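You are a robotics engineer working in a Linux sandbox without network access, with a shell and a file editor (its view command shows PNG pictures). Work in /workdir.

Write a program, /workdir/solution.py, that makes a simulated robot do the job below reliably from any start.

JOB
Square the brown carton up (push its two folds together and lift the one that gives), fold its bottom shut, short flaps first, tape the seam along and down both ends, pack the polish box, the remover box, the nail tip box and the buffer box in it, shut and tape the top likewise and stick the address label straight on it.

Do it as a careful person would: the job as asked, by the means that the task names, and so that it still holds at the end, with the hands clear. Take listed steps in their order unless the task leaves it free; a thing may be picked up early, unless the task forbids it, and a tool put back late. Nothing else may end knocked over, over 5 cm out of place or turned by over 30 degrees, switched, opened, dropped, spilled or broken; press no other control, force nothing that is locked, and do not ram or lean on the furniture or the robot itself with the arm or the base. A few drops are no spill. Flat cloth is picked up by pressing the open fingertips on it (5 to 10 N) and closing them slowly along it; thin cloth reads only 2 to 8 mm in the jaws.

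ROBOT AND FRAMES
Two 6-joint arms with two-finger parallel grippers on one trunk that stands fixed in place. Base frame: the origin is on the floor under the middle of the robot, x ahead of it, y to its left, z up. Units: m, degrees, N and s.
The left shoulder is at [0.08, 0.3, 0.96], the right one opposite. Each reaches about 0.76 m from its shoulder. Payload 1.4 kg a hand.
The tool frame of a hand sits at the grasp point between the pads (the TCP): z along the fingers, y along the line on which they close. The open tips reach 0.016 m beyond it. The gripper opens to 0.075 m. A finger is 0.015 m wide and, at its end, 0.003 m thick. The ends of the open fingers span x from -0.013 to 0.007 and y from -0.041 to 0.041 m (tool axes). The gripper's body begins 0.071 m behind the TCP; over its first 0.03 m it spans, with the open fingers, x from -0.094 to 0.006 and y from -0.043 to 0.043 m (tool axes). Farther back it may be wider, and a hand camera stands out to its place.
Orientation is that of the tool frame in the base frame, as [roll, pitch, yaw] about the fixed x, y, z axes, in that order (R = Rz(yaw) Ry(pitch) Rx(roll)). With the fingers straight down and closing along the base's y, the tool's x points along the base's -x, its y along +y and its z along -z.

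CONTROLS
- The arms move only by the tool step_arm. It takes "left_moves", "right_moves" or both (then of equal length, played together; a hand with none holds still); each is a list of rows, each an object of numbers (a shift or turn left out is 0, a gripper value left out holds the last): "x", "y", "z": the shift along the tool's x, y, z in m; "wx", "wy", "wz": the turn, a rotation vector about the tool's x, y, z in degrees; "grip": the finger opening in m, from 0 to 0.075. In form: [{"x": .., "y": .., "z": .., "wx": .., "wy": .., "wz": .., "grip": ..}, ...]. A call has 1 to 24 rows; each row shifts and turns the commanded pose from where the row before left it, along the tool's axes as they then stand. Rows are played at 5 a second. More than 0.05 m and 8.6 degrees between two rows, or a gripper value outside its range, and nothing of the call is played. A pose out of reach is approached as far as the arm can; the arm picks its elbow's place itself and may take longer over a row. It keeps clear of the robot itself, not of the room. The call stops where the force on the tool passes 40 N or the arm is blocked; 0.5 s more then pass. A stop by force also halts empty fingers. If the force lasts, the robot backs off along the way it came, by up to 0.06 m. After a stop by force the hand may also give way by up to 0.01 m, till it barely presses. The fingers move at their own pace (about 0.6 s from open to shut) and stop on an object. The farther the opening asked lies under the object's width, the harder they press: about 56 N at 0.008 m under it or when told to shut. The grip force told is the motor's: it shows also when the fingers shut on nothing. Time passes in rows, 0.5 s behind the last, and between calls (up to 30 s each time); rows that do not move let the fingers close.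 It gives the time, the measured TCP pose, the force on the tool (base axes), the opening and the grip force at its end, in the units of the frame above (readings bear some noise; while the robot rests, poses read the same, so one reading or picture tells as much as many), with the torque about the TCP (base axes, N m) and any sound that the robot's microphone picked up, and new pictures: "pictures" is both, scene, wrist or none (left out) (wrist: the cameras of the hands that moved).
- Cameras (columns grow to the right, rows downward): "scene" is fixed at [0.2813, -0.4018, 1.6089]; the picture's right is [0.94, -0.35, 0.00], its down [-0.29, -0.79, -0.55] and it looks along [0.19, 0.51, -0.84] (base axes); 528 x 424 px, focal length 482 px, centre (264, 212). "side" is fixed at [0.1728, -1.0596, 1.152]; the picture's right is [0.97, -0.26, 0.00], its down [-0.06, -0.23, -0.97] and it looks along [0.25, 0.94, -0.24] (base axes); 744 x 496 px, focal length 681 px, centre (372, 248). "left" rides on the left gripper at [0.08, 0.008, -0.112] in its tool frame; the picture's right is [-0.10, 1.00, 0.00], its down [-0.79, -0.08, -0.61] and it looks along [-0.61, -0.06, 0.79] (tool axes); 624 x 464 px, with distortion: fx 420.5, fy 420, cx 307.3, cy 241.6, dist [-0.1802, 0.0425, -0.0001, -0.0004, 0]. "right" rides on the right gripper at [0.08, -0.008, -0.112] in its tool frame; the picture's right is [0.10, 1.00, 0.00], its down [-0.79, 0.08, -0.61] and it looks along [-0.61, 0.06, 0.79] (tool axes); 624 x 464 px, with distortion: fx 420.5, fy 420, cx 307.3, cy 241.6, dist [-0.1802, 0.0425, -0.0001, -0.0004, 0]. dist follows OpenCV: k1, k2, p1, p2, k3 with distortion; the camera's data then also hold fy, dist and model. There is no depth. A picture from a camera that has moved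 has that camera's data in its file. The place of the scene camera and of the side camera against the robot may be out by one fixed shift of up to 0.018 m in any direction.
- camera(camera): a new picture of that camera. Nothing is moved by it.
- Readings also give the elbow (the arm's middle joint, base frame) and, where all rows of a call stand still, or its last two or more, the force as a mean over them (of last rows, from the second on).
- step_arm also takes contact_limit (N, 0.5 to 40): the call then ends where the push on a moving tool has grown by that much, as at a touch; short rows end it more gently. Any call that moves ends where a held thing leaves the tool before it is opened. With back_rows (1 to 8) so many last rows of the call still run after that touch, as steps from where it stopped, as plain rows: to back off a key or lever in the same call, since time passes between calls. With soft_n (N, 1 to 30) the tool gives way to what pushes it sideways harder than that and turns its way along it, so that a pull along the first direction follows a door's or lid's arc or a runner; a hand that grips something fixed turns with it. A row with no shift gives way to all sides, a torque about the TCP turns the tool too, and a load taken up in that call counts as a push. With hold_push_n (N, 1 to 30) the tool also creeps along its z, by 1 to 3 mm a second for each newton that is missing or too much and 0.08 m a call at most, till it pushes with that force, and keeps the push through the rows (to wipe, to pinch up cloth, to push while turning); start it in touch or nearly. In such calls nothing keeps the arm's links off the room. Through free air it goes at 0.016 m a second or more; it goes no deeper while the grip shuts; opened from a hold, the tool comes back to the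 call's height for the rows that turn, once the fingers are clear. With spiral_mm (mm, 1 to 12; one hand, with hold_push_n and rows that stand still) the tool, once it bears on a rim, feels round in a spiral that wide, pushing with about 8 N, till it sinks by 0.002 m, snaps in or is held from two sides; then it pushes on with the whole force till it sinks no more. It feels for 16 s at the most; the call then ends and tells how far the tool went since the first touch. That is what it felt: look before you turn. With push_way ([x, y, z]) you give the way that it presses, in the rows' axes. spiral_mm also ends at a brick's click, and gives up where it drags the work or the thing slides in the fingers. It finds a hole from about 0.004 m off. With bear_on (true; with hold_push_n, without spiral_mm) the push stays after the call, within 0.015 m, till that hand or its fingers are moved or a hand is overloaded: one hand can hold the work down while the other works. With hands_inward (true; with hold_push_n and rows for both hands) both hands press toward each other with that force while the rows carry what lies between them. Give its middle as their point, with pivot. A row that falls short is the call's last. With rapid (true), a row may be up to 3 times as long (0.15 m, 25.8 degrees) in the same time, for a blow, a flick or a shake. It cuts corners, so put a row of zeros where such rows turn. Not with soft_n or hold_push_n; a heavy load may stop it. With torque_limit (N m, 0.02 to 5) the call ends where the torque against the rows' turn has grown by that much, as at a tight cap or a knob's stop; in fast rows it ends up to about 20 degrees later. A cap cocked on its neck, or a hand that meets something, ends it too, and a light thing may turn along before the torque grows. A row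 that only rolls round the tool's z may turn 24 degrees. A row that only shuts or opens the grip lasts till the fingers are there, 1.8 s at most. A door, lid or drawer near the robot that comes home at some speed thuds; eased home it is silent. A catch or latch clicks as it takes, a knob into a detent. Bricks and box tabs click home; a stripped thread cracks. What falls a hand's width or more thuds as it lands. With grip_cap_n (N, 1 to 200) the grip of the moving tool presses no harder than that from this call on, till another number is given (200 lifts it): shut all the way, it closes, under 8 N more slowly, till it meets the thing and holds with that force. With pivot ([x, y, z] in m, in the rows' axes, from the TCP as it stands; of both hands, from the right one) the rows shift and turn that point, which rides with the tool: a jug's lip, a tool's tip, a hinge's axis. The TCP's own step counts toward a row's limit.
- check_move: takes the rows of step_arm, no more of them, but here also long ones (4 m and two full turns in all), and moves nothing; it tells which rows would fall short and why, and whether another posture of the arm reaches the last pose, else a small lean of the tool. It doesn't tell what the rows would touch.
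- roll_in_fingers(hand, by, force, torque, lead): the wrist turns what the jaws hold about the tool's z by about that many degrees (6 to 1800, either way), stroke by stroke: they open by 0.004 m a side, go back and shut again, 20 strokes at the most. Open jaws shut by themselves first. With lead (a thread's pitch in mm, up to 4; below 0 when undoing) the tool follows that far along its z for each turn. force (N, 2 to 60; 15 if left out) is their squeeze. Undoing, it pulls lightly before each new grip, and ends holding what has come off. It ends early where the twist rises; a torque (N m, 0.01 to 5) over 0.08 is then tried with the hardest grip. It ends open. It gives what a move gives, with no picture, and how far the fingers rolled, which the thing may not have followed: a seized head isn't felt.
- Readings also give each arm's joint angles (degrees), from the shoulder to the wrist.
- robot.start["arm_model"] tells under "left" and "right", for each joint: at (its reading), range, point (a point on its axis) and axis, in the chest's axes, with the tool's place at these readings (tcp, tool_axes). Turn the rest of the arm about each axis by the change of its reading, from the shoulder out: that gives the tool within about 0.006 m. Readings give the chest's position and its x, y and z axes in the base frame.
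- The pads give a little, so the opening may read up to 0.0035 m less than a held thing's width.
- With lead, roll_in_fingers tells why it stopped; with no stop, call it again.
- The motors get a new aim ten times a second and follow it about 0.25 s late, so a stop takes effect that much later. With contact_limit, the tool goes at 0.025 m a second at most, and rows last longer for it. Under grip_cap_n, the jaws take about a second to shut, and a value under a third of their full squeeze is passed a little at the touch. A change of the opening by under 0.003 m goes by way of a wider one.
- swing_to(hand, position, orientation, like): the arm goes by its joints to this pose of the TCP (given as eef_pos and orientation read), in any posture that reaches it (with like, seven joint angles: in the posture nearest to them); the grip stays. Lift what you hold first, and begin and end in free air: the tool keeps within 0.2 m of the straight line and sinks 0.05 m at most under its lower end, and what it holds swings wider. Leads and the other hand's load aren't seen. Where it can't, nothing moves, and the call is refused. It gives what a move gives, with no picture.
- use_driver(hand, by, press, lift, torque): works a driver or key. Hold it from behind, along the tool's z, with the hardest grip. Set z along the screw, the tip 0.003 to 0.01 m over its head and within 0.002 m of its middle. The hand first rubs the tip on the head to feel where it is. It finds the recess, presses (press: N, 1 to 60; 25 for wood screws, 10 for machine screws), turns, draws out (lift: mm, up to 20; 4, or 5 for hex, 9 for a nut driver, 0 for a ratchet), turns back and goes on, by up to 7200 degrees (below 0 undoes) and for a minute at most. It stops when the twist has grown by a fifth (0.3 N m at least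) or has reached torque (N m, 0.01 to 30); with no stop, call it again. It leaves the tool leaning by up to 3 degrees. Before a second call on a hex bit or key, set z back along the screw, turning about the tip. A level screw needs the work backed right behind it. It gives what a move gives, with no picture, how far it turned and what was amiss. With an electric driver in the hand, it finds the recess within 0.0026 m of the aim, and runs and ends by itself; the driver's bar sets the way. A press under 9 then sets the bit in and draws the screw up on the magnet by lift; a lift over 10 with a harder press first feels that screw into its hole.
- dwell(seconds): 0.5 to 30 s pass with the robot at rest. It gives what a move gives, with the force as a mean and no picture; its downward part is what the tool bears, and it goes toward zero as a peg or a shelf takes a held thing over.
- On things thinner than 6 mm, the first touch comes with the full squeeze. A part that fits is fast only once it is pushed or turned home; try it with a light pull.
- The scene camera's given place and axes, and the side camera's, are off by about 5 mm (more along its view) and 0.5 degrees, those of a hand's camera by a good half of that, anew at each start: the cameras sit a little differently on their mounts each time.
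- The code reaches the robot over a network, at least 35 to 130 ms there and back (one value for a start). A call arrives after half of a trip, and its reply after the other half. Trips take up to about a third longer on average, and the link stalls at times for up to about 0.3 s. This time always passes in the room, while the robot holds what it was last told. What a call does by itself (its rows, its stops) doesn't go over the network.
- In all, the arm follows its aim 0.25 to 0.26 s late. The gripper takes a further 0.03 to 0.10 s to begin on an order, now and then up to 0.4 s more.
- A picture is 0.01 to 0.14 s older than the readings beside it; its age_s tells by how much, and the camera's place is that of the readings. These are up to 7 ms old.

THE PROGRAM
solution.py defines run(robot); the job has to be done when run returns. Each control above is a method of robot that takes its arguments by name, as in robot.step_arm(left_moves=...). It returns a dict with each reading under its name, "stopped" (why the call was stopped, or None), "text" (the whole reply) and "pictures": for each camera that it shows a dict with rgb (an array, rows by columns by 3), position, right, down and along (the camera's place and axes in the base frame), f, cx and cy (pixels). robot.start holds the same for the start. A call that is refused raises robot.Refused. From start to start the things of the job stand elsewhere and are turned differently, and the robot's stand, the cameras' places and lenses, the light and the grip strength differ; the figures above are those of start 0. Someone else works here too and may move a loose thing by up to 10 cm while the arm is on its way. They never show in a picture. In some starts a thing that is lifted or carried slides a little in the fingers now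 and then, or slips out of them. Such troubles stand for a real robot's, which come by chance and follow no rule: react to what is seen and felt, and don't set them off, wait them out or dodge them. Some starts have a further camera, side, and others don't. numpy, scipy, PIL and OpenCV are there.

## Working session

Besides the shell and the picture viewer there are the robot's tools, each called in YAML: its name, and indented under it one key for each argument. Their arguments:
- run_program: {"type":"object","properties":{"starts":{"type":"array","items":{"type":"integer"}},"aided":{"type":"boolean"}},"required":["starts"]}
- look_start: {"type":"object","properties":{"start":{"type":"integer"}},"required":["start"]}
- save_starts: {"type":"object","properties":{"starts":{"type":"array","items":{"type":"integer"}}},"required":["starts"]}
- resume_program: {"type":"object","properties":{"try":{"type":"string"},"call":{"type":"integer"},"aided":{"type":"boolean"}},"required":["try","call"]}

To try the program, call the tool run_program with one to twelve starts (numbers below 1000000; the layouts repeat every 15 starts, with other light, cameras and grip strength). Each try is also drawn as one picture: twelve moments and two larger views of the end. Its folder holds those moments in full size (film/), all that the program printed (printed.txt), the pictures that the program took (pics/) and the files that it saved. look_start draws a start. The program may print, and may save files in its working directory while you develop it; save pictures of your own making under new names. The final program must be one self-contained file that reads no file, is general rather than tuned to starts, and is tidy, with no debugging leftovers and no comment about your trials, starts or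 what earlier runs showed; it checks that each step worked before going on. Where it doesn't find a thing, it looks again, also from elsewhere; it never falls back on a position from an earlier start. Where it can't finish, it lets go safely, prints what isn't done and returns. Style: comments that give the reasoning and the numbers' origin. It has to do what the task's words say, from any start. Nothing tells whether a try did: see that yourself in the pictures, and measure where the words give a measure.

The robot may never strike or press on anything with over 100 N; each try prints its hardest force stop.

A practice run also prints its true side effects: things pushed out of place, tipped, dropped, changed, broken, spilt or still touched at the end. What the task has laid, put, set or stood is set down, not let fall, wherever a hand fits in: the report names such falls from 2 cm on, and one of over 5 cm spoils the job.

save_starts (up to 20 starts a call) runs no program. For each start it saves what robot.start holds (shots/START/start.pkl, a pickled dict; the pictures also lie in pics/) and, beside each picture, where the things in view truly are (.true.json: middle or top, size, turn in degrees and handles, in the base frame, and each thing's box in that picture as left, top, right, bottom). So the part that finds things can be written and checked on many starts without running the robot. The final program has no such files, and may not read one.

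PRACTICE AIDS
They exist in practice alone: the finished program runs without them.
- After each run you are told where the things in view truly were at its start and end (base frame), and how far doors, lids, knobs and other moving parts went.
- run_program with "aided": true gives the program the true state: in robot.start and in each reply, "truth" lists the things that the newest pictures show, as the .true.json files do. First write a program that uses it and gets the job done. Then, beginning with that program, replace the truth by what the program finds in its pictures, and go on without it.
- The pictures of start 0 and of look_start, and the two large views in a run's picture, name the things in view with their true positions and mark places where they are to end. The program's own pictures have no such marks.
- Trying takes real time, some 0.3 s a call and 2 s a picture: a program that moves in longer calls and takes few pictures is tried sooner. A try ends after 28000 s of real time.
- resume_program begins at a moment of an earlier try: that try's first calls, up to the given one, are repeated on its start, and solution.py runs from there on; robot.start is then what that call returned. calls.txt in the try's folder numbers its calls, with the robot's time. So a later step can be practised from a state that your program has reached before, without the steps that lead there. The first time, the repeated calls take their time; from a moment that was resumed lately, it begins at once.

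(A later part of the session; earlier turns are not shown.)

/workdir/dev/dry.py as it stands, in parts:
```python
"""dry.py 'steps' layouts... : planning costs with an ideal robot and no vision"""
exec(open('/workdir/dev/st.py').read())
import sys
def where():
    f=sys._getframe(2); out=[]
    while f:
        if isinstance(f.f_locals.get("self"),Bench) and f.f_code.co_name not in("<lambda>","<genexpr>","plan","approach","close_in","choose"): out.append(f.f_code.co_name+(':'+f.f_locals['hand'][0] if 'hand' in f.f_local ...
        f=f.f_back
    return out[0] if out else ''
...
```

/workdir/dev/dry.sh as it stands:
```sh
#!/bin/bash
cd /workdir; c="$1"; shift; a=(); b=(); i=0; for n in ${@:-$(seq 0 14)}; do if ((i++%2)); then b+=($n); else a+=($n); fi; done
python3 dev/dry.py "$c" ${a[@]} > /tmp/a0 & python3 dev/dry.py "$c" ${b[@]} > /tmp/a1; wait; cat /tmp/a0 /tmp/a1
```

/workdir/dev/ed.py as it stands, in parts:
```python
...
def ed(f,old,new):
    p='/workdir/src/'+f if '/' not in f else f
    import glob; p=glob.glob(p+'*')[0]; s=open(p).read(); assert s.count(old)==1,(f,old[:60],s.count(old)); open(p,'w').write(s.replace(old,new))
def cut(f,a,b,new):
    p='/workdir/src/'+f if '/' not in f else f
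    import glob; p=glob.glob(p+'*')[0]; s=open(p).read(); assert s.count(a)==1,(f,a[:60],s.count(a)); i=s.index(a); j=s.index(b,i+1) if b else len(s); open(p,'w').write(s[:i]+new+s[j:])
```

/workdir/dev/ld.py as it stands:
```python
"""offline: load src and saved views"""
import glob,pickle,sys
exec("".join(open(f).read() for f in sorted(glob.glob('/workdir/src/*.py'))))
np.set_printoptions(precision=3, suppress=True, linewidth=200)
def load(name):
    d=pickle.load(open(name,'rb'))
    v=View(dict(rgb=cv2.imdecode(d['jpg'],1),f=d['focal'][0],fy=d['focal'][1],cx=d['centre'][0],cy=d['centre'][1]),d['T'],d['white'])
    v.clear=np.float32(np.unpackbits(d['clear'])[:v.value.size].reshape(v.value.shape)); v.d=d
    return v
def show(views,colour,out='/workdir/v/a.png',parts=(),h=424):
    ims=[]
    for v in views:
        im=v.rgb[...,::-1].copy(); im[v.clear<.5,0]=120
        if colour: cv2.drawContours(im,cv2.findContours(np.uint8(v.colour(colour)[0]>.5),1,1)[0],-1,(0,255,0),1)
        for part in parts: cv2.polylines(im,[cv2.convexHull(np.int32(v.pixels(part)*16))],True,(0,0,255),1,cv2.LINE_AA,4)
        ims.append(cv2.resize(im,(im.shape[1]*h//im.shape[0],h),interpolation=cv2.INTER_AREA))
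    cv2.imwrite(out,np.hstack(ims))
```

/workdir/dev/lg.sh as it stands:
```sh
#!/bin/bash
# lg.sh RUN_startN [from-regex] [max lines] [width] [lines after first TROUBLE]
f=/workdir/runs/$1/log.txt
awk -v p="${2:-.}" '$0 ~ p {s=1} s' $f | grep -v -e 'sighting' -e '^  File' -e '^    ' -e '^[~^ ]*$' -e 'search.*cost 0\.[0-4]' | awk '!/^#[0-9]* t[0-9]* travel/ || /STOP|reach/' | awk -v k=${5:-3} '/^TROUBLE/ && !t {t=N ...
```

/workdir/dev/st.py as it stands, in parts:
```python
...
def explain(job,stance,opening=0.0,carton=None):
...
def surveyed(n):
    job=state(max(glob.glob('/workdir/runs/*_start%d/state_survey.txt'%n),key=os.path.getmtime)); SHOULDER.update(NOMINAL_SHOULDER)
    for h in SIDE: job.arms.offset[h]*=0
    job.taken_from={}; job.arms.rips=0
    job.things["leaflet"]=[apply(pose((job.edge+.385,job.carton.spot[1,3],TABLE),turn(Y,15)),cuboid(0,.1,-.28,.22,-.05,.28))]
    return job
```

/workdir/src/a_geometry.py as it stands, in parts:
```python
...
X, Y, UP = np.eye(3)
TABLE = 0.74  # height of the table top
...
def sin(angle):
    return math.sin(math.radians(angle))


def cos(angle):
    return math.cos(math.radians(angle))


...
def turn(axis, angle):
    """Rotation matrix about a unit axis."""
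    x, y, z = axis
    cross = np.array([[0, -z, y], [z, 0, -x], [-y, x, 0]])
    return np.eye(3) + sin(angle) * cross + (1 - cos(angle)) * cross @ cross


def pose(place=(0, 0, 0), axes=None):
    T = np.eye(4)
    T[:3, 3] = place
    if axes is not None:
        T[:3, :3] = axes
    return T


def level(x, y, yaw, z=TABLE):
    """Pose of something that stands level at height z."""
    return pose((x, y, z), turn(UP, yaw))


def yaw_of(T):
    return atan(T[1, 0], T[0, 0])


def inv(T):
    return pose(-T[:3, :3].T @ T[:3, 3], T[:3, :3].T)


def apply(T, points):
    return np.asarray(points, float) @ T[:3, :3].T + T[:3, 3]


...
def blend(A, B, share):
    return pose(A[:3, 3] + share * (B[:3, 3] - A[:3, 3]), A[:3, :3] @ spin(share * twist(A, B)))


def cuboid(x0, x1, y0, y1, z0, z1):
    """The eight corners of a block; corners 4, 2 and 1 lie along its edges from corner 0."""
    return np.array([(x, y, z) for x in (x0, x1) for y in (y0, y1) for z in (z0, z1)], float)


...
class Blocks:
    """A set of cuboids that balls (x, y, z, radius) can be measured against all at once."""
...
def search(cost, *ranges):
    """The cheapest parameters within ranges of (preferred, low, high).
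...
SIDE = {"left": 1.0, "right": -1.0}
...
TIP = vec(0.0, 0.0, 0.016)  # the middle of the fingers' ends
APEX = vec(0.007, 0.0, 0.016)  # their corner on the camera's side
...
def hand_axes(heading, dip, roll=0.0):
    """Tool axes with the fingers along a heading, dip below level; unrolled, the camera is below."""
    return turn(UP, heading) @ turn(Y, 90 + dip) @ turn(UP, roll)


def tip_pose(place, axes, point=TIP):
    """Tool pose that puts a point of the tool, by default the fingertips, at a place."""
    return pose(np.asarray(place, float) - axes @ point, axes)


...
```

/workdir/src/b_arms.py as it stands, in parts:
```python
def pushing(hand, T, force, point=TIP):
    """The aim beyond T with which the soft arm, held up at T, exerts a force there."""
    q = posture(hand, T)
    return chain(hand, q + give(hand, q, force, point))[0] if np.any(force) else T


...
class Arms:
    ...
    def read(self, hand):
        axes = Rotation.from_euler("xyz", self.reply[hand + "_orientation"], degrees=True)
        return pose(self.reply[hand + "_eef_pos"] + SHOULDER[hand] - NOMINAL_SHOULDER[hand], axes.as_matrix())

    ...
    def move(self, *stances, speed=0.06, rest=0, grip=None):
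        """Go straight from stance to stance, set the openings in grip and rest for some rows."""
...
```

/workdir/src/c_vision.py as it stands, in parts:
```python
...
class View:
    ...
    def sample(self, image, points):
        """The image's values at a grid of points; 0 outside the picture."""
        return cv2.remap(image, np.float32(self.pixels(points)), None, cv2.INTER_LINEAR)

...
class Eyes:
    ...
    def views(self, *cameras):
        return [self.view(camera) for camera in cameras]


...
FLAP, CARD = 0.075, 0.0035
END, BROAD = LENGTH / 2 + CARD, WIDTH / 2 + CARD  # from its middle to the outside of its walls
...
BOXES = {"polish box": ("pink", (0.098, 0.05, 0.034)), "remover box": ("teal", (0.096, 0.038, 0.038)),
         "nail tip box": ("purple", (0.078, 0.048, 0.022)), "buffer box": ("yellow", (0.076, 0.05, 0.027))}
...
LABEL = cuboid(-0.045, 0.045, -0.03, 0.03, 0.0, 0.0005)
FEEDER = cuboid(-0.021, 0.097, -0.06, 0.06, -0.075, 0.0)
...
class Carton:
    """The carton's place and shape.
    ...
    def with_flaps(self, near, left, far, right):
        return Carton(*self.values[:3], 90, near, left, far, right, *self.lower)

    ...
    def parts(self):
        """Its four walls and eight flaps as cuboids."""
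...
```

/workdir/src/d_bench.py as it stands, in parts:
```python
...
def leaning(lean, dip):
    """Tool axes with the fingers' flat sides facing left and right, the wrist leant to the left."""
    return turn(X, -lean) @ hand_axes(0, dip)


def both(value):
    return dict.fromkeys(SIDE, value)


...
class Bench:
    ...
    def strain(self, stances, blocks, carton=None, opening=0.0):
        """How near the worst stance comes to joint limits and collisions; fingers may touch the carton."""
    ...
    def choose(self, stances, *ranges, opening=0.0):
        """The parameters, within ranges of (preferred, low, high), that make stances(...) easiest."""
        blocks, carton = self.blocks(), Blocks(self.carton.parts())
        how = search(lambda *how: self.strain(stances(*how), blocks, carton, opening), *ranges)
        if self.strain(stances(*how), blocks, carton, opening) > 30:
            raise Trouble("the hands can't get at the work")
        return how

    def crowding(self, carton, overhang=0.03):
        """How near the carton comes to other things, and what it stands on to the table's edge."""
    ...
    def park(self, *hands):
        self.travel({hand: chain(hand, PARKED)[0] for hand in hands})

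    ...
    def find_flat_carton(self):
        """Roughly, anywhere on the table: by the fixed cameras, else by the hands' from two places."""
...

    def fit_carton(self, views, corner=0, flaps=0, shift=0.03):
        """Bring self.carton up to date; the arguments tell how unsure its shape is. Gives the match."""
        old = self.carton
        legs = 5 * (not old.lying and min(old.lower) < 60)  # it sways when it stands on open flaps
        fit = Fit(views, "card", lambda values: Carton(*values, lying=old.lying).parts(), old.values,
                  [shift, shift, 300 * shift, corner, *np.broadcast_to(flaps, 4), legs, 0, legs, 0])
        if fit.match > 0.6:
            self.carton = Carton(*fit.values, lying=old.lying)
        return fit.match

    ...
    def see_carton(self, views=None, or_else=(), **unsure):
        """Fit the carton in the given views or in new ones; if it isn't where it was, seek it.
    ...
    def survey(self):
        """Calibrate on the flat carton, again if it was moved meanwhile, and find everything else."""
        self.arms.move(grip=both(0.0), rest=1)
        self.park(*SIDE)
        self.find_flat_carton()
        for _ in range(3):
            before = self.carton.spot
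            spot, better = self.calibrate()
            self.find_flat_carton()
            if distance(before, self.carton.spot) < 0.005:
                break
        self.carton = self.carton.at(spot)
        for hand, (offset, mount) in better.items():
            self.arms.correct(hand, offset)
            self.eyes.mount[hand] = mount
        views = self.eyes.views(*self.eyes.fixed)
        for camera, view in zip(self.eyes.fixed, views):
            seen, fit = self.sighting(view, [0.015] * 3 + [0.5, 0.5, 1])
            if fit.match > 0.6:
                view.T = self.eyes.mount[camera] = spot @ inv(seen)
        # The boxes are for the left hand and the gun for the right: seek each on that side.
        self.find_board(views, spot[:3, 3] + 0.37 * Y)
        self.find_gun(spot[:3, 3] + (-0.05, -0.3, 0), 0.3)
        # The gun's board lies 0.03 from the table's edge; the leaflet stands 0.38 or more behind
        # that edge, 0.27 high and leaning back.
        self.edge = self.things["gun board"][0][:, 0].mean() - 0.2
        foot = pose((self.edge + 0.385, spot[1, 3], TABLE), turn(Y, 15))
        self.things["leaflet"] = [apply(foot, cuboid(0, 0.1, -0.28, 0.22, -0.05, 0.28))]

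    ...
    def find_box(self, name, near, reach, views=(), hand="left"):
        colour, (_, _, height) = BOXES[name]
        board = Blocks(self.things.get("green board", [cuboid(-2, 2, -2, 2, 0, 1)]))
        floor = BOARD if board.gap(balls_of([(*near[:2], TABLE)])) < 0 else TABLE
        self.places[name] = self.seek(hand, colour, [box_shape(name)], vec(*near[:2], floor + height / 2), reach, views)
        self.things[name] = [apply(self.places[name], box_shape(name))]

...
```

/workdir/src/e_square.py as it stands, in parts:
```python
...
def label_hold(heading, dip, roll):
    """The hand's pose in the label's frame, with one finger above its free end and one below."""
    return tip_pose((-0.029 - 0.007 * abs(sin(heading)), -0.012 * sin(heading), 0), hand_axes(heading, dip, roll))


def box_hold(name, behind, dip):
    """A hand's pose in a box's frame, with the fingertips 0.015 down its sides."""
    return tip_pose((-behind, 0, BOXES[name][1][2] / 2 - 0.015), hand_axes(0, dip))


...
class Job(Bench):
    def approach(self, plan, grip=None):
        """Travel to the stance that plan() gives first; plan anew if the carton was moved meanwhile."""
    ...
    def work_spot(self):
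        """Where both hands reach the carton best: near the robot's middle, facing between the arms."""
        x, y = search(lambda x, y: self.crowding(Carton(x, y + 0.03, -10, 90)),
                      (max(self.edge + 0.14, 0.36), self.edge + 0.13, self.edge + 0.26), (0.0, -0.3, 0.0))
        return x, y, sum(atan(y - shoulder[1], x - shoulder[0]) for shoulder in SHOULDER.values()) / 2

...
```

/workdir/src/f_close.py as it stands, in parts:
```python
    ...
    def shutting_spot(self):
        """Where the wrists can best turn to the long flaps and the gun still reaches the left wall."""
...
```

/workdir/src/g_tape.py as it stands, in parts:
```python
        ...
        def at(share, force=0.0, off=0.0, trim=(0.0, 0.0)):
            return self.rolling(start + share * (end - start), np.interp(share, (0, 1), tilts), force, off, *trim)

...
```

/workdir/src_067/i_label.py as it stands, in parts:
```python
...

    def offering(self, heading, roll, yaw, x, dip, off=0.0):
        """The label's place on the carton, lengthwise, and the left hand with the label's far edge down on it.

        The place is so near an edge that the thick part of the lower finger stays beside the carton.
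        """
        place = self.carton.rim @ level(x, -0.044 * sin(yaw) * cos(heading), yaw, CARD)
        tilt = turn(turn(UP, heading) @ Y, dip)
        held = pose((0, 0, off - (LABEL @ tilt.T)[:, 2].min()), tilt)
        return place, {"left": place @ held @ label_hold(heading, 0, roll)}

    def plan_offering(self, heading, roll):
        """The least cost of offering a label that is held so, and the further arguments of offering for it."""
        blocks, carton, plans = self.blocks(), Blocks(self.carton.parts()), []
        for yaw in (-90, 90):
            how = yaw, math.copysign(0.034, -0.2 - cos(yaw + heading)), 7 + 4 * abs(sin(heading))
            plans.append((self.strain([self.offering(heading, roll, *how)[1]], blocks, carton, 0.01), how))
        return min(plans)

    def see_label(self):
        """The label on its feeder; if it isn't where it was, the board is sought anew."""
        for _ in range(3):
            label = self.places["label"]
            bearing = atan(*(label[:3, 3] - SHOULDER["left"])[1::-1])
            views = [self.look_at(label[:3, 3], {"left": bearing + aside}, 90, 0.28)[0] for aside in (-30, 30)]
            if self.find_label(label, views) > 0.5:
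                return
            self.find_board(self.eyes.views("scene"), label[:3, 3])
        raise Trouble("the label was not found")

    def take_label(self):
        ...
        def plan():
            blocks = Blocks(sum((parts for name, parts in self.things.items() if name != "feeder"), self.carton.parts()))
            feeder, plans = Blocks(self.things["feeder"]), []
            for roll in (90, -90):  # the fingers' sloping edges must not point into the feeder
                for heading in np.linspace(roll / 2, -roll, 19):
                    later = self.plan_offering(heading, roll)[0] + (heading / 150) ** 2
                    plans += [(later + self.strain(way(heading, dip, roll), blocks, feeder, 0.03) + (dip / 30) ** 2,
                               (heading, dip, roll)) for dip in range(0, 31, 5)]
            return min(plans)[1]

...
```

```bash
cd /workdir; cat src/h_pack.py; cat dev/ed.py; dev/lg.sh 072_start8 'stick_label' 30 160 | cut -c1-150
```

```text
    # ----- packing

    def pick(self, hand, name, behind, dips, leans):
        """Take a box across its width, so far behind its middle; gives the hand's pose in the box's frame."""
        arms, width = self.arms, BOXES[name][1][1]

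        def gripping(heading, dip, lean):
            box, hold = self.places[name], box_hold(name, behind, dip)
            end = level(0, 0, 180 * (cos(heading - yaw_of(box)) < 0), 0)  # its two ends look alike
            return box @ end @ tip_pose(apply(hold, TIP), turn(X, lean) @ hold[:3, :3])

        def plan():
            blocks = Blocks(sum((parts for thing, parts in self.things.items() if thing not in (name, "green board")),
                                self.carton.parts()))

            def way(*how):
                T = gripping(*how)
                return [{hand: shifted(T @ pose(-0.03 * UP), 0.04 * UP)}, {hand: T}]

            how = min((search(lambda *how: self.strain(way(*how), blocks, None, 0.075), (end, end, end), dips, leans)
                       for end in yaw_of(self.places[name]) + vec(0, 180)), key=lambda how: self.strain(way(*how), blocks, None, 0.075) + abs(how[2]) / 20)
            return way(*how)[0], *how

        how = self.close_in(name, plan, lambda *where: self.find_box(name, *where, hand), {hand: 0.075})
        T = gripping(*how)
        arms.move({hand: shifted(T, 0.03 * UP)}, {hand: T}, rest=1)
        if not 0.016 < arms.shut(hand, force=22) < width + 0.008:
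            arms.move(grip={hand: 0.075}, rest=3)
            raise Trouble(f"the {name} is not between the fingers")
        hold = box_hold(name, behind, how[1])
        arms.load[hand] = apply(inv(hold), box_shape(name)), 0.6, inv(hold)[:3, 3]
        self.taken_from[hand] = T
        del self.things[name]
        arms.move({hand: shifted(T, 0.05 * UP)}, speed=0.1)
        return hold

    def set_down(self, hand, name, hold, way):
        """Bring the held box along a way of its poses, and let go of it at the last."""
        arms, stances = self.arms, [{hand: box @ hold} for box in way]
        self.travel(stances[0])
        arms.move(*stances[1:], speed=0.05, rest=2)
        self.expect(stances[-1], 0.02, f"the {name} does not go down to its place")
        del arms.load[hand]
        if arms.opening(hand) < 0.01:
            raise Trouble(f"the {name} slipped out of the fingers")
        arms.move(grip={hand: arms.opening(hand) + 0.015}, rest=3)
        arms.move(*stances[-2::-1], speed=0.08)
        self.places[name] = way[-1]
        self.things[name] = [apply(way[-1], box_shape(name))]

    def hand_over(self, name):
        """The left hand sets a box down beside the carton, where the right one can take it from above."""
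        hold = self.pick("left", name, 0.0, (70, 35, 95), (0, -20, 20))
        blocks = Blocks(sum(self.things.values(), self.carton.parts()))
        height = BOXES[name][1][2]

        def cost(*place):
            box = level(*place, TABLE + height / 2)
            corners = apply(box, box_shape(name))
            return (lack(corners[:, 0].min() - self.edge, 0.03) + lack(blocks.gap(balls_of(corners)), 0.025)
                    + sum(self.strain([{hand: shifted(box @ T, lift * UP)} for lift in (0, 0.07)], blocks, None, 0.075)
                          for hand, T in (("left", hold), ("right", box_hold(name, 0.022, 95)))))

        x, y, _ = apply(self.carton.spot, (0, END + 0.09, 0))
        box = level(*search(cost, (x, x - 0.12, x + 0.1), (y, y - 0.05, y + 0.08), (-10, -60, 40)), TABLE + height / 2)
        self.set_down("left", name, hold, [shifted(box, 0.05 * UP), box])

    def move_to_pack(self):
        """Set the carton before the right arm, which has to reach into it from straight above."""
        blocks, (x, y, _) = self.blocks(), self.work_spot()

        def cost(*place):
            carton = self.carton.at(level(*place))
            stances = [{"right": box @ box_hold(name, 0.022, 95)} for name in list(BOXES)[:2] for box in way_in(carton, name)[::3]]
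            return self.crowding(carton) + self.strain(stances + [by_short_flaps(carton, 50)], blocks)

        x = max(self.edge + 0.115, 0.35)
        self.carry_by_short_flaps(level(*search(cost, (x, x - 0.03, x + 0.06), (min(y - 0.14, -0.2), y - 0.25, y), (0, -15, 15))))
        self.arms.move(grip=both(0.03), rest=2)
        self.arms.move({hand: shifted(self.arms.at(hand), 0.05 * UP) for hand in SIDE})

    def is_inside(self, name):
        """Look into the carton for a box, leaving out what the walls and flaps hide."""
        box = way_in(self.carton, name)[-1]
        views = self.look_at(box[:3, 3], {"right": yaw_of(self.carton.spot)}, 108, 0.36, 28) + self.eyes.views("scene")
        self.fit_carton(views, flaps=4, shift=0.01)
        for view in views:
            for side in range(4):
                if apply(inv(self.carton.wall(side)[0]), view.T[:3, 3])[0] > 0:
                    view.hide(self.carton.parts()[3 * side:3 * side + 2], 0.004)
        # In the brown shade only a part of it keeps its colour.
        windows = [(view.draw([apply(box, box_shape(name))]) * view.clear, view.colour(BOXES[name][0])[0]) for view in views]
        return sum((window * has).sum() for window, has in windows) > 0.08 * sum(window.sum() for window, _ in windows)

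    def put_in(self, name):
        if np.linalg.norm((self.places[name][:3, 3] - SHOULDER["right"])[:2]) > 0.44:
            self.park("right")
            self.hand_over(name)
        self.park("left")
        hold = self.pick("right", name, 0.022, (95, 95, 95), (0, 0, 0))
        self.approach(lambda: ({"right": way_in(self.carton, name)[0] @ hold},))
        self.set_down("right", name, hold, way_in(self.carton, name))

    def pack(self):
        self.move_to_pack()
        for name in BOXES:
            for _ in range(5):
                self.see_carton(flaps=6)
                try:
                    self.put_in(name)
                    break
                except Trouble:
                    self.back_off()
                self.lower_loads()
                if self.is_inside(name):
                    break
                self.find_box(name, self.places[name][:3, 3], 0.4, self.eyes.views(*self.eyes.fixed))
            else:
                raise Trouble(f"the {name} is not in the carton")
            self.things.pop(name, None)
        self.see_carton(flaps=6)
"""ed(file, old, new): exact single replacement; cut(file, a, b, new): replace from a up to (not including) b"""
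def ed(f,old,new):
    p='/workdir/src/'+f if '/' not in f else f
    import glob; p=glob.glob(p+'*')[0]; s=open(p).read(); assert s.count(old)==1,(f,old[:60],s.count(old)); open(p,'w').write(s.replace(old,new))
def cut(f,a,b,new):
    p='/workdir/src/'+f if '/' not in f else f
    import glob; p=glob.glob(p+'*')[0]; s=open(p).read(); assert s.count(a)==1,(f,a[:60],s.count(a)); i=s.index(a); j=s.index(b,i+1) if b else len(s); open(p,'w').write(s[:i]+new+s[j:])
== stick_label (call 508)
#509 follow:821 R[.36 -.355 1.107] w75 | C[.374 .011 .79 ] y-15 p-90 w88 bT90 fT88 lT90 rT90 
#510 follow:821 L[.291 .35 .935] w75 
#512 follow:821 L[.298 .291 .935] w75 
 fit98 find_label:1081 white m0.95 .347 .326 161.7 true ([.35, .326, .821], 72.0)
#514 follow:820 L[.334 .301 .891] w75 
#515 follow:821 L[.377 .27 .823] w30 
 fit99 take_label:1999 white m0.00 .324 .367 156.1 true ([.35, .326, .821], 72.0)
#517 take_label:2002 L[.376 .302 .82 ] w30 
#518 take_label:2003 L[.378 .302 .824] 
#519 take_label:2004 L[.415 .29 .852] 
#520 follow:821 L[.322 -.01 .892] 
#521 line_up:2038 L[.321 -.01 .866] 
 search look_at:884 37.3 82.5 -.463 .302 cost 6.49 !!
#522 follow:821 R[.288 -.022 .981] w75 
 fit100 label_off:2020 white m1.00 .343 .021 77.4 17.0 7.1 true ([.34, .022, .858], -13.0)
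 fit101 fit_carton:908 card m0.99 .378 .016 -14.9 true C[.374 .011 .79 ] y-15 p-90 w88 rB90 bT90 fT88 lT90 rT90
#524 line_up:2038 L[.324 -.003 .867] | C[.374 .011 .79 ] y-15 p-90 w88 rB90 bT90 fT88 lT90 rT90 
 search look_at:884 36.6 82.4 -.297 .301 cost 6.59 !!
#525 follow:821 R[.29 -.019 .979] w75 
 fit102 label_off:2020 white m1.00 .347 .028 75.3 16.4 6.1 true ([.344, .028, .859], -16.0)
 fit103 fit_carton:908 card m0.99 .378 .017 -15.0 true C[.374 .011 .79 ] y-15 p-90 w88 rB90 bT90 fT88 lT90 rT90
 search choose:793 66.6 60.9 cost 14.91 !!
#527 follow:820 R[.333 .013 .927] w75 
#528 follow:821 R[.367 .034 .884] w20 
#529 stick_label:2071 L[.323 -.005 .857] e[0 0 6] left hand out of reach, approached as far as the arm can: row 4 (row 4: the arm would meet the robot
#530 stick_label:2072 R[.367 .035 .849] e[4 4 5] w20 
#531 stick_label:2073 L[.323 -.006 .856] w6 
#532 stick_label:2074 R[.366 .034 .848] e[6 7 7] F[2 1 5] w20 
#533 stick_label:2075 L[.321 -.006 .856] e[37 -12 -1] w6 left hand out of reach, approached as far as the arm can: row 2 (row 2: the arm would meet th
```

```bash
cd /workdir; cat src/f_close.py; sed -n 215,307p src/c_vision.py
```

```text
    # ----- shutting the flaps

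    def pinch(self, *hands):
        """Shut the fingers on card, which reads 2 to 4 mm in them."""
        self.arms.shut(*hands)
        if not all(0.0012 < self.arms.opening(hand) < 0.008 for hand in hands):
            raise Trouble("a flap is not between the fingers")

    def carry_by_short_flaps(self, spot):
        """Pinch both short flaps, which holds the carton square, and set it at a spot."""
        goal = self.carton.at(spot).with_flaps(self.carton.upper[NEAR], 0, self.carton.upper[FAR], 0)

        def plan():
            dips = self.choose(lambda first, last: [by_short_flaps(self.carton, first), by_short_flaps(self.carton, first, 0.06),
                                                    by_short_flaps(goal, last)], (58, 35, 75), (58, 42, 70), opening=0.05)
            return by_short_flaps(self.carton, dips[0], 0.06), *dips

        first, dip = self.approach(plan, both(0.05))
        self.arms.move(by_short_flaps(self.carton, first))
        self.pinch(*SIDE)
        self.arms.move(by_short_flaps(self.carton, first, 0.006), by_short_flaps(goal, dip, 0.006), by_short_flaps(goal, dip), rest=2)
        self.carton = goal
        return dip

    def shutting_spot(self):
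        """Where the wrists can best turn to the long flaps and the gun still reaches the left wall."""
        blocks, (x, y, yaw) = self.blocks(), self.work_spot()

        def cost(x, y, yaw, *dips):
            carton = self.carton.at(level(x, y, yaw))
            groups = [[by_long_flap(carton, hand, angle, dip, back) for angle, back in ((0, 0), (0, 0.02), (74, 0))]
                      for hand, dip in zip(SIDE, dips)]
            total = sum(self.strain(stances, blocks) for stances in groups + [[by_short_flaps(carton, 55)]])
            self.bear_gun(gun_hold(3 - HANG))
            total += self.strain([rolling(carton, self.hold, *end, off=0.008) for end in zip(STRETCHES[0], (12, 20))], blocks)
            del self.arms.load["right"]
            return total + self.crowding(carton)

        return level(*search(cost, (x, x - 0.07, x + 0.05), (min(y, -0.05), y - 0.12, y + 0.04),
                             (yaw - 7, yaw - 22, yaw + 8), (18, -5, 30), (8, -12, 30))[:3])

    def fold_short_flaps(self):
        """Both hands fold them in; then the right one spans their gap and holds both."""
        arms, dip = self.arms, 58

        def folding(hand, angle, radius, opening, lean, dip, force=0.0):
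            """The hand's outer finger bears on the flap at a radius from its crease."""
            s = SIDE[hand]
            flap, corner = self.carton.flap(LEFT if s > 0 else RIGHT, angle), APEX + s * opening / 2 * Y
            T = tip_pose(apply(flap, (CARD, 0.008 * s, radius)), self.carton.rim[:3, :3] @ leaning(s * lean, dip), corner)
            return {hand: pushing(hand, T, -force * flap[:3, 0], corner)}

        def both_at(angles, force=0.0):
            return {hand: folding(hand, a, 0.05, 0.04, np.clip(a / 2, 0, 25), dip, force)[hand] for hand, a in zip(SIDE, angles)}

        start = self.carton.upper[[LEFT, RIGHT]] - 12
        if start.max() < 15:
            dip, start = self.carry_by_short_flaps(self.shutting_spot()), vec(0, 0)
            arms.move(both_at(start), grip=both(0.04), rest=2)
        else:  # they were folded before
            self.travel({hand: shifted(T, 0.05 * UP) for hand, T in both_at(start).items()}, both(0.04))
            arms.move(both_at(start))
        # A crease of this length takes about 0.2 N m.
        arms.move(*[both_at(angles, 4) for angles in np.linspace(start, (97, 97), 11)], speed=0.05, rest=2)
        self.carton = self.carton.with_flaps(self.carton.upper[NEAR], 95, self.carton.upper[FAR], 95)
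        self.expect(both_at((97, 97)), 0.018, "a short flap did not fold")
        arms.move(folding("left", 100, 0.034, 0.0, 35, dip, 3), grip={"left": 0.0}, rest=1)
        arms.move(folding("right", 97, 0.066, 0.075, 20, 54), grip={"right": 0.075}, rest=1)
        arms.move(folding("right", 97, 0.0675, 0.075, 0, 54), rest=2)

    def expect(self, stance, within, otherwise):
        if any(distance(T, self.arms.at(hand)) > within for hand, T in stance.items()):
            raise Trouble(otherwise)

    def fold_long_flaps(self):
        """The left hand leans the far flap over the short ones, the right hand the near one; then each is laid flat.

        They are pinched to be bent, as a push would shove the light carton. The left hand ends astride the seam.
        """
        arms, sides, openings = self.arms, LONG_FLAP, {"left": 0.052, "right": 0.0}

        def pinching(*how):
            return by_long_flap(self.carton, *how)

        def pressing(hand, angle, heading, dip, force=0.0, off=0.0):
            """The left hand is open and presses with its far finger, so that the other comes onto the near flap."""
            flap = self.carton.flap(sides[hand], angle)
            T = tip_pose(apply(flap, (CARD + 0.001 + off, 0.055, 0.056)),
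                         self.carton.rim[:3, :3] @ hand_axes(heading, dip), APEX + openings[hand] / 2 * Y)
            return {hand: pushing(hand, T, -force * flap[:3, 0], APEX)}

        def note(hand, angle):
            self.carton = self.carton.with_flaps(*np.where(np.arange(4) == sides[hand], angle, self.carton.upper))

        def bend(hand, angle):
            start = self.carton.upper[sides[hand]]
            arms.move(*[pinching(hand, a, dips[hand]) for a in np.linspace(start, angle, 6)], rest=2)
            note(hand, angle)

        def take_hold(hand):
            start, others = self.carton.upper[sides[hand]], {each: arms.at(each) for each in SIDE}
            dips[hand], = self.choose(lambda dip: [others | pinching(hand, a, dip) for a in (start, 50)]
                                      + [pinching(hand, 74, dip), pinching(hand, start, dip, 0.02)], (10, -12, 30), opening=0.04)
            self.travel(pinching(hand, start, dips[hand], 0.04), {hand: 0.045})
            arms.move(pinching(hand, start, dips[hand]))
            self.pinch(hand)

        def lay_flat(hand):
            bend(hand, 74)
            arms.move(pinching(hand, 74, dips[hand]), rest=12)  # the crease takes a few seconds to set
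            bend(hand, 42)  # where it then rests by itself
            arms.move(grip={hand: 0.025}, rest=2)
            arms.move(pinching(hand, 42, dips[hand], 0.05), speed=0.1)
            heading, others = -90 * SIDE[hand], {each: arms.at(each) for each in SIDE}
            how = self.choose(lambda *how: [others | pressing(hand, a, *how) for a in (42, 90)],
                              (heading, heading - 20, heading + 15), (45, 30, 65))
            self.travel(pressing(hand, 42, *how, off=0.025), {hand: openings[hand]})
            arms.move(*[pressing(hand, a, *how, min(a / 6 - 6, 6.5)) for a in range(42, 91, 8)], pressing(hand, 90, *how, 16), speed=0.05, rest=2)
            note(hand, 90)
            self.expect(pressing(hand, 90, *how), 0.025, "a long flap did not fold")
            if apply(inv(self.carton.rim) @ arms.at(hand), APEX)[2] > 0.014:
                raise Trouble("a long flap does not lie flat")

        dips = {}
        take_hold("left")
        bend("left", 52)
        take_hold("right")
        bend("left", 72)  # only now are the short flaps so low that the near one can't wedge on their edges
        bend("right", 52)
        bend("left", 54)  # these fingers reach beyond their flap, into the near one's way
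        lay_flat("right")
        lay_flat("left")
        arms.move({"right": shifted(arms.at("right"), 0.05 * UP)})

    def shut_flaps(self):
        for _ in range(4):
            try:
                self.fold_short_flaps()
                return self.fold_long_flaps()
            except Trouble:
                self.back_off()
            self.see_flaps()
        raise Trouble("the flaps do not fold shut")

    def see_flaps(self):
        """Flaps that were let go spring back to about 0.6 of their bend."""
        self.carton = self.carton.with_flaps(*(0.6 * self.carton.upper))
        self.see_carton(flaps=30)
# ---------------------------------------------------------------------------------------------
# The things of the job, with their measured sizes.
# ---------------------------------------------------------------------------------------------

LENGTH, WIDTH, HEIGHT = 0.21, 0.15, 0.096  # the carton, between its creases
FLAP, CARD = 0.075, 0.0035
END, BROAD = LENGTH / 2 + CARD, WIDTH / 2 + CARD  # from its middle to the outside of its walls
NEAR, LEFT, FAR, RIGHT = range(4)
BOARD = TABLE + 0.006  # top of the two work boards
GREEN_BOARD = cuboid(-0.17, 0.17, -0.115, 0.115, -0.006, 0.006)
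BOXES = {"polish box": ("pink", (0.098, 0.05, 0.034)), "remover box": ("teal", (0.096, 0.038, 0.038)),
         "nail tip box": ("purple", (0.078, 0.048, 0.022)), "buffer box": ("yellow", (0.076, 0.05, 0.027))}

# The label's frame is at its middle, with x from its free end into the feeder that it lies on.
LABEL = cuboid(-0.045, 0.045, -0.03, 0.03, 0.0, 0.0005)
FEEDER = cuboid(-0.021, 0.097, -0.06, 0.06, -0.075, 0.0)
LABEL_ON_BOARD = vec(0.068, -0.019, 0.081)

# The gun lies on its side. Its frame is in the middle of its handle, x toward the roller, z up.
HANDLE = cuboid(-0.06, 0.06, -0.011, 0.011, -0.017, 0.017)
HUB = drum(0.142, 0.029, 0.036, 0.024, 0.027)
ROLL = drum(0.142, 0.029, 0.052, -0.024, 0.024)
ROLLER, ROLLER_RADIUS = vec(0.235, -0.032, 0.0), 0.012
LEAD = np.vstack([drum(*ROLLER[:2], ROLLER_RADIUS, -0.024, 0.024), ROLL[4:6]])  # tape from roll to roller
GRASP = vec(-0.006, 0.0, 0.008)  # where the pads hold it, and what it swivels about
HANG = 63  # the slope down to which its own weight turns it in a light grip
GUN_HALF = 0.029  # half its thickness
NOSE = ROLLER + (ROLLER_RADIUS, 0, -GUN_HALF)  # what stays on the board when the handle is lifted
GUN_POINTS = np.vstack([HANDLE, ROLL, drum(*ROLLER[:2], ROLLER_RADIUS, -GUN_HALF, GUN_HALF)[::3],
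                        [(x, -0.2 * x, -GUN_HALF) for x in (0.07, 0.11, 0.15, 0.19)]])
GUN_WEIGHT, GUN_MIDDLE = 4.7, vec(0.11, 0.015, 0.0)
GUN_BOARD = cuboid(-0.06, 0.28, -0.068, 0.092, -GUN_HALF - 0.05, -GUN_HALF)


def box_shape(name):
    """A box's corners, from its middle."""
    return cuboid(-0.5, 0.5, -0.5, 0.5, -0.5, 0.5) * BOXES[name][1]


class Carton:
    """The carton's place and shape.

    Its frame is at its middle, with y along its length and z toward its upper flaps. When it lies,
    those point toward the robot. corner is the angle between its walls: 90 when it is square.
    Flaps are listed near, left, far, right; at 0 they are open in line with their walls, at 90 shut.
    """

    def __init__(self, x, y, yaw, corner, *flaps, lying=False):
        self.values = vec(x, y, yaw, corner, *(flaps or [0] * 8))
        self.lying, self.corner = lying, corner
        self.upper, self.lower = self.values[4:8], self.values[8:]
        self.spot = level(x, y, yaw)
        if lying:
            self.frame = self.spot @ pose((0, 0, CARD + WIDTH / 2 * sin(corner)), turn(Y, -90))
        else:  # on its lower flaps if they are open
            self.frame = self.spot @ pose((0, 0, HEIGHT / 2 + (CARD if min(self.lower) > 60 else FLAP)))
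        self.rim = self.frame @ pose((0, 0, HEIGHT / 2))

    def at(self, spot):
        return Carton(*spot[:2, 3], yaw_of(spot), *self.values[3:], lying=self.lying)

    def tipped(self):
        """The carton after a quarter turn away from the robot."""
        flaps = self.values[4:] if self.lying else self.values[4:][[6, 5, 4, 7, 2, 1, 0, 3]]
        return Carton(*self.values[:3], 90, *flaps, lying=not self.lying)

    def with_flaps(self, near, left, far, right):
        return Carton(*self.values[:3], 90, near, left, far, right, *self.lower)

    def wall(self, side):
        """A pose in the middle of a wall's inner face, with x outward; half the wall's length and height."""
        across = WIDTH / 2 * vec(sin(self.corner), -cos(self.corner), 0)
        middle, outward = ((-across, 180), (Y * LENGTH / 2, self.corner),
                           (across, 0), (-Y * LENGTH / 2, self.corner + 180))[side]
        # The short flaps hinge one thickness lower, to lie under the long ones.
        half, high = (WIDTH / 2, HEIGHT / 2 - CARD) if side % 2 else (LENGTH / 2, HEIGHT / 2)
        return self.frame @ pose(middle, turn(UP, outward)), half, high

    def flap(self, side, angle=None):
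        """A pose in the middle of an upper flap's crease, with x outward and z along the flap."""
        wall, _, high = self.wall(side)
        return wall @ pose((0, 0, high), turn(Y, -(self.upper[side] if angle is None else angle)))

    def parts(self):
        """Its four walls and eight flaps as cuboids."""
        parts = []
        for side in range(4):
            wall, half, high = self.wall(side)
            parts.append(apply(wall, cuboid(0, CARD, -half, half, -high, high)))
            for s, angle in ((1, self.upper[side]), (-1, self.lower[side])):
                hinge = wall @ pose((0, 0, s * high), turn(Y, -s * angle))
                parts.append(apply(hinge, cuboid(0, CARD, 0.002 - half, half - 0.002, 0, s * FLAP)))
        return parts
```

```bash
cd /workdir; cp -r src src_072; cat > /tmp/e.py <<'E'
exec(open('/workdir/dev/ed.py').read())
ed('d_','''    def fit_carton(self''','''    def find_wall(self, views):
        """The wall at the table's left end, by the line of shadow along its foot."""
        ys, depth = np.arange(0.4, 0.62, 0.004), 0.0
        grid = [[(x, y, TABLE) for x in np.arange(0.25, 0.85, 0.005)] for y in ys]
        for view in views:
            plain = view.clear * (view.value > 0.3) * (view.saturation < 0.2)
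            bright = np.where(view.sample(plain, grid) > 0.99, view.sample(view.value, grid), np.nan)
            depth += np.nansum(np.clip(bright[:-8] + bright[8:] - 2 * bright[4:-4], -0.1, 0.1), axis=1)
        self.things["wall"] = [cuboid(-1, 2, ys[4 + depth.argmax()], 2, 0, 2)]

    def fit_carton(self''')
ed('d_','''        self.park(*SIDE)
        self.find_flat_carton()
''','''        self.park(*SIDE)
        self.find_wall(self.eyes.views("scene"))
        self.find_flat_carton()
''')
ed('d_','''        for name in BOXES:
            self.find_box(name, board[:3, 3], 0.3, views)
''','''        self.find_wall(views + self.eyes.views("scene"))
        for name in BOXES:
            self.find_box(name, board[:3, 3], 0.3, views)
''')
ed('e_','''def box_hold(''','''def offering(carton, heading, roll, yaw, off=0.0):
    """The label's place on the carton, lengthwise, and the left hand with the label's far edge down on it.

    The place is so near an edge that the thick part of the lower finger stays beside the carton.
    """
    place = carton.rim @ level(math.copysign(0.034, -0.2 - cos(yaw + heading)), -0.044 * sin(yaw) * cos(heading), yaw, CARD)
    tilt = turn(turn(UP, heading) @ Y, 7 + 4 * abs(sin(heading)))
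    held = pose((0, 0, off - (LABEL @ tilt.T)[:, 2].min()), tilt)
    return place, {"left": place @ held @ label_hold(heading, 0, roll)}


def dabbing(place, x, y, heading, dip, force=0.0, off=0.0):
    """The right hand's fingers on a point of the label that lies at a place."""
    T = tip_pose(apply(place, (x, y, off)), hand_axes(heading, dip), APEX)
    return {"right": pushing("right", T, -force * UP, APEX)}


def pin_point(heading):
    """Where to pin down a label that the other hand holds with that heading: beyond its middle."""
    return 0.028 * cos(heading) + 0.004, 0.016 * sin(heading)


def on_ends(spot, how, force=0.0, out=0.0, up=0.0):
    """Shut fingers on the middles of the shut carton's end walls; how is both hands' leans, then their dips."""
    return {hand: pushing(hand, spot @ tip_pose((0, s * (END + 0.003 + out), 0.06 + up), leaning(s * lean, dip), APEX),
                          -s * force * spot[:3, 1], APEX) for (hand, s), lean, dip in zip(SIDE.items(), how[:2], how[2:])}


def box_hold(''')
cut('i_','''    def offering(''','''    def see_label(''','''    def plan_labelling(self, heading, roll, freedom=0.0):
        """For a label held so: the cost, the carton's spot within so many m, the label's yaw on it and the right hand's way."""
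        blocks, (x, y, yaw), plans = self.blocks(), self.carton.values[:3], []
        for end in (-90, 90):
            def cost(x, y, yaw, *right):
                carton = self.carton.at(level(x, y, yaw))
                place, left = offering(carton, heading, roll, end)
                stances = [left | dabbing(place, *pin_point(heading), *right), {"left": left["left"] @ pose(-0.04 * UP)}]
                return self.crowding(carton) + self.strain(stances, blocks, Blocks(carton.parts()), 0.02)

            best = search(cost, *[(now, now - k * freedom, now + k * freedom) for now, k in ((x, 1), (y, 1), (yaw, 500))],
                          (70, -10, 140), (50, 35, 100))
            plans.append((cost(*best), level(*best[:3]), end, best[3:]))
        return min(plans, key=lambda plan: plan[0])

    def slide_to(self, spot):
        """Slide and turn the shut carton between the fingers."""
        def plan():
            first, last = (self.choose(lambda *how: [on_ends(each, how), on_ends(each, how, out=0.02)],
                                       (30, 20, 60), (30, 20, 60), (70, 25, 100), (70, 25, 100))
                           for each in (self.carton.spot, spot))
            return on_ends(self.carton.spot, first, out=0.02, up=0.05), first, last

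        first, last = self.approach(plan, both(0.0))
        start, self.carton = self.carton.spot, self.carton.at(spot)
        self.arms.move(on_ends(start, first, out=0.012), on_ends(start, first),
                       *[on_ends(blend(start, spot, share), first + share * (last - first), 6) for share in np.linspace(0, 1, 8)],
                       on_ends(spot, last), on_ends(spot, last, out=0.02), speed=0.04)
        self.see_carton()

''')
ed('i_','''                    later = self.plan_offering(heading, roll)[0] + (heading / 150) ** 2
''','''                    later = ((heading - 10) / 80) ** 2  # held by its end, it is the easiest to lay down
''')
E
python3 /tmp/e.py; cat > /tmp/d3.py <<'E'
import json
T={}
for f in glob.glob('/workdir/shots/%d/pics/*.true.json'%n)+glob.glob('/workdir/shots/%d/pics/*.true.json'%(n+15)):
    d=json.load(open(f)); T.update({t['name']:t for t in (d if isinstance(d,list) else d['things'])})
T={**job.truth,**T}; t=T['address label']; job.places['label']=L=level(*t['centre'][:2],t['yaw']+90,.821); job.things['feeder']=[apply(L,FEEDER)]
job.carton=Carton(*job.work_spot(),90,0,0,0,0,90,90,90,90); job.carton=job.carton.at(job.shutting_spot()).with_flaps(90,90,90,90)
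for b in BOXES: del job.things[b]
self=job
def way(heading, dip, roll):
    return [{"left": self.places["label"] @ pose(shift) @ label_hold(heading, dip, roll)} for shift in (-0.03 * turn(UP, heading) @ X - 0.01 * X, (0, 0, 0), (-0.04, 0, 0.03))]
blocks = Blocks(sum((parts for name, parts in self.things.items() if name != "feeder"), self.carton.parts()))
feeder, plans = Blocks(self.things["feeder"]), []
for roll in (90, -90):
    for heading in np.linspace(roll / 2, -roll, 19):
        plans += [(((heading - 10) / 80) ** 2 + self.strain(way(heading, dip, roll), blocks, feeder, 0.03) + (dip / 30) ** 2, (heading, dip, roll)) for dip in range(0, 31, 5)]
c,how=min(plans); job.arms.load["left"] = apply(inv(label_hold(how[0], 0, how[2])), LABEL), 0.0, TIP
p0=job.plan_labelling(how[0],how[2]); p1=job.plan_labelling(how[0],how[2],.1); OUT.clear()
K=job.carton.at(p1[1]); pl,lf=offering(K,how[0],how[2],p1[2]); ex=explain(job,lf|dabbing(pl,*pin_point(how[0]),*p1[3]),.02,K); del job.arms.load['left']
OUT.append(('',0,' label %s yaw %.0f grasp %s %.1f (%s)\n  carton %s stay %.1f | move %.1f %s %.0f end %d right %s %s'%(L[:2,3],yaw_of(L),np.array(how),self.strain(way(*how), blocks, feeder, 0.03),explain(job,way(*how)[1],.03,job.carton),job.carton.values[:3].round(2),p0[0],p1[0],p1[1][:2,3].round(2),yaw_of(p1[1]),p1[2],p1[3].round(),ex)))
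if p1[0]<p0[0]-.5: job.slide_to(p1[1])
E
python3 - <<'E'
s=open('/workdir/dev/st.py').read()
s=s.replace("job.taken_from={}; job.arms.rips=0","job.taken_from={}; job.arms.rips=0; job.things['wall']=[cuboid(-1,2,[.535,.443,.453,.448,.497,.455,.445,.453,.497,.445,.55,.438,.443,.441,.548][n%15],2,0,2)]")
open('/workdir/dev/st.py','w').write(s)
E
time dev/dry.sh "$(cat /tmp/d3.py)"
```

```text
layout 0 edge 0.29
 label [0.59  0.341] yaw -5 grasp [37.5 10.  90. ] 0.0 ()
  carton [  0.42  -0.   -10.48] stay 15.1 | move 0.3 [ 0.43 -0.07] -28 end -90 right [108.  60.] l q3=-77; apart 28
layout 2 edge 0.35
 label [0.56  0.193] yaw -88 grasp [ 60.  15. -90.] 0.0 ()
  carton [ 0.44 -0.03 -8.77] stay 11.0 | move 0.1 [ 0.47 -0.04] -26 end -90 right [94. 67.] 
layout 4 edge 0.30
 label [0.629 0.298] yaw 13 grasp [ 7.5 10.  90. ] 0.0 ()
  carton [  0.41  -0.03 -12.72] stay 92.1 | move 0.6 [ 0.43 -0.08] -5 end -90 right [98. 50.] l q3=-77; l q5=-106; apart 22
layout 6 edge 0.25
 label [0.501 0.28 ] yaw 76 grasp [-45.  10.  90.] 0.0 ()
  carton [  0.37  -0.08 -16.07] stay 317.6 | move 1.5 [ 0.37 -0.18] 34 end -90 right [72. 52.] l q5=-110; apart 27
layout 8 edge 0.18
 label [0.35  0.326] yaw 162 grasp [-90.  30.  90.] 1.5 (l arm15-carton 13)
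  carton [  0.39   0.01 -10.61] stay 13.5 | move 0.2 [ 0.44 -0.  ] 19 end 90 right [85. 68.] l q4=168; apart 30
layout 10 edge 0.29
 label [0.588 0.323] yaw -1 grasp [30. 10. 90.] 0.0 ()
  carton [  0.41  -0.02 -10.75] stay 8.6 | move 0.3 [ 0.47 -0.03] -15 end -90 right [116.  56.] apart 27
layout 12 edge 0.23
 label [0.52  0.162] yaw -4 grasp [15. 15. 90.] 0.0 ()
  carton [  0.36  -0.1  -16.31] stay 1.4 | move 0.5 [ 0.36 -0.13] -21 end -90 right [97. 54.] apart 24
layout 14 edge 0.30
 label [0.563 0.401] yaw 74 grasp [-15.   5.  90.] 0.0 ()
  carton [ 0.43 -0.   -9.51] stay 51.9 | move 0.5 [ 0.49 -0.03] -59 end 90 right [115.  53.] l q4=169; r q2=51; apart 24
layout 1 edge 0.35
 label [0.481 0.129] yaw -92 grasp [ 37.5  10.  -90. ] 0.0 ()
  carton [  0.43  -0.12 -14.94] stay 3.4 | move 0.3 [ 0.48 -0.19] -30 end -90 right [105.  53.] apart 28
layout 3 edge 0.13
 label [0.377 0.245] yaw 175 grasp [-90.  30.  90.] 28.0 (l q3=90; l arm15-carton -2)
  carton [  0.37  -0.05 -14.42] stay 29.1 | move 8.5 [ 0.42 -0.05] 0 end 90 right [78. 48.] l arm10-stand -7; apart 16
layout 5 edge 0.28
 label [0.56  0.162] yaw -1 grasp [ 7.5 15.  90. ] 0.0 ()
  carton [  0.39  -0.09 -15.88] stay 13.7 | move 0.6 [ 0.39 -0.12] -12 end -90 right [91. 50.] l q5=-106; apart 22
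layout 7 edge 0.33
 label [0.567 0.302] yaw 99 grasp [-52.5  15.   90. ] 0.1 ()
  carton [  0.43  -0.07 -11.71] stay 246.3 | move 1.0 [ 0.48 -0.11] -27 end 90 right [99. 35.] apart 17
layout 9 edge 0.30
 label [0.483 0.295] yaw 118 grasp [-67.5  20.   90. ] 0.1 ()
  carton [  0.4   -0.08 -14.34] stay 9.5 | move 0.6 [ 0.49 -0.12] -15 end 90 right [49. 67.] apart 23
layout 11 edge 0.24
 label [0.434 0.257] yaw 179 grasp [ 90.  30. -90.] 76.5 (l q2=53; l q3=84; l arm15-wall -43)
  carton [  0.39  -0.02 -11.48] stay 27.4 | move 0.3 [ 0.49 -0.09] -2 end -90 right [40. 35.] apart 27
layout 13 edge 0.25
 label [0.518 0.152] yaw 2 grasp [ 0. 15. 90.] 0.1 ()
  carton [  0.36  -0.1  -17.42] stay 83.4 | move 0.7 [ 0.38 -0.13] -8 end -90 right [82. 50.] l q3=-77; apart 21
real	1m2.361s
user	2m2.080s
sys	0m0.169s
```

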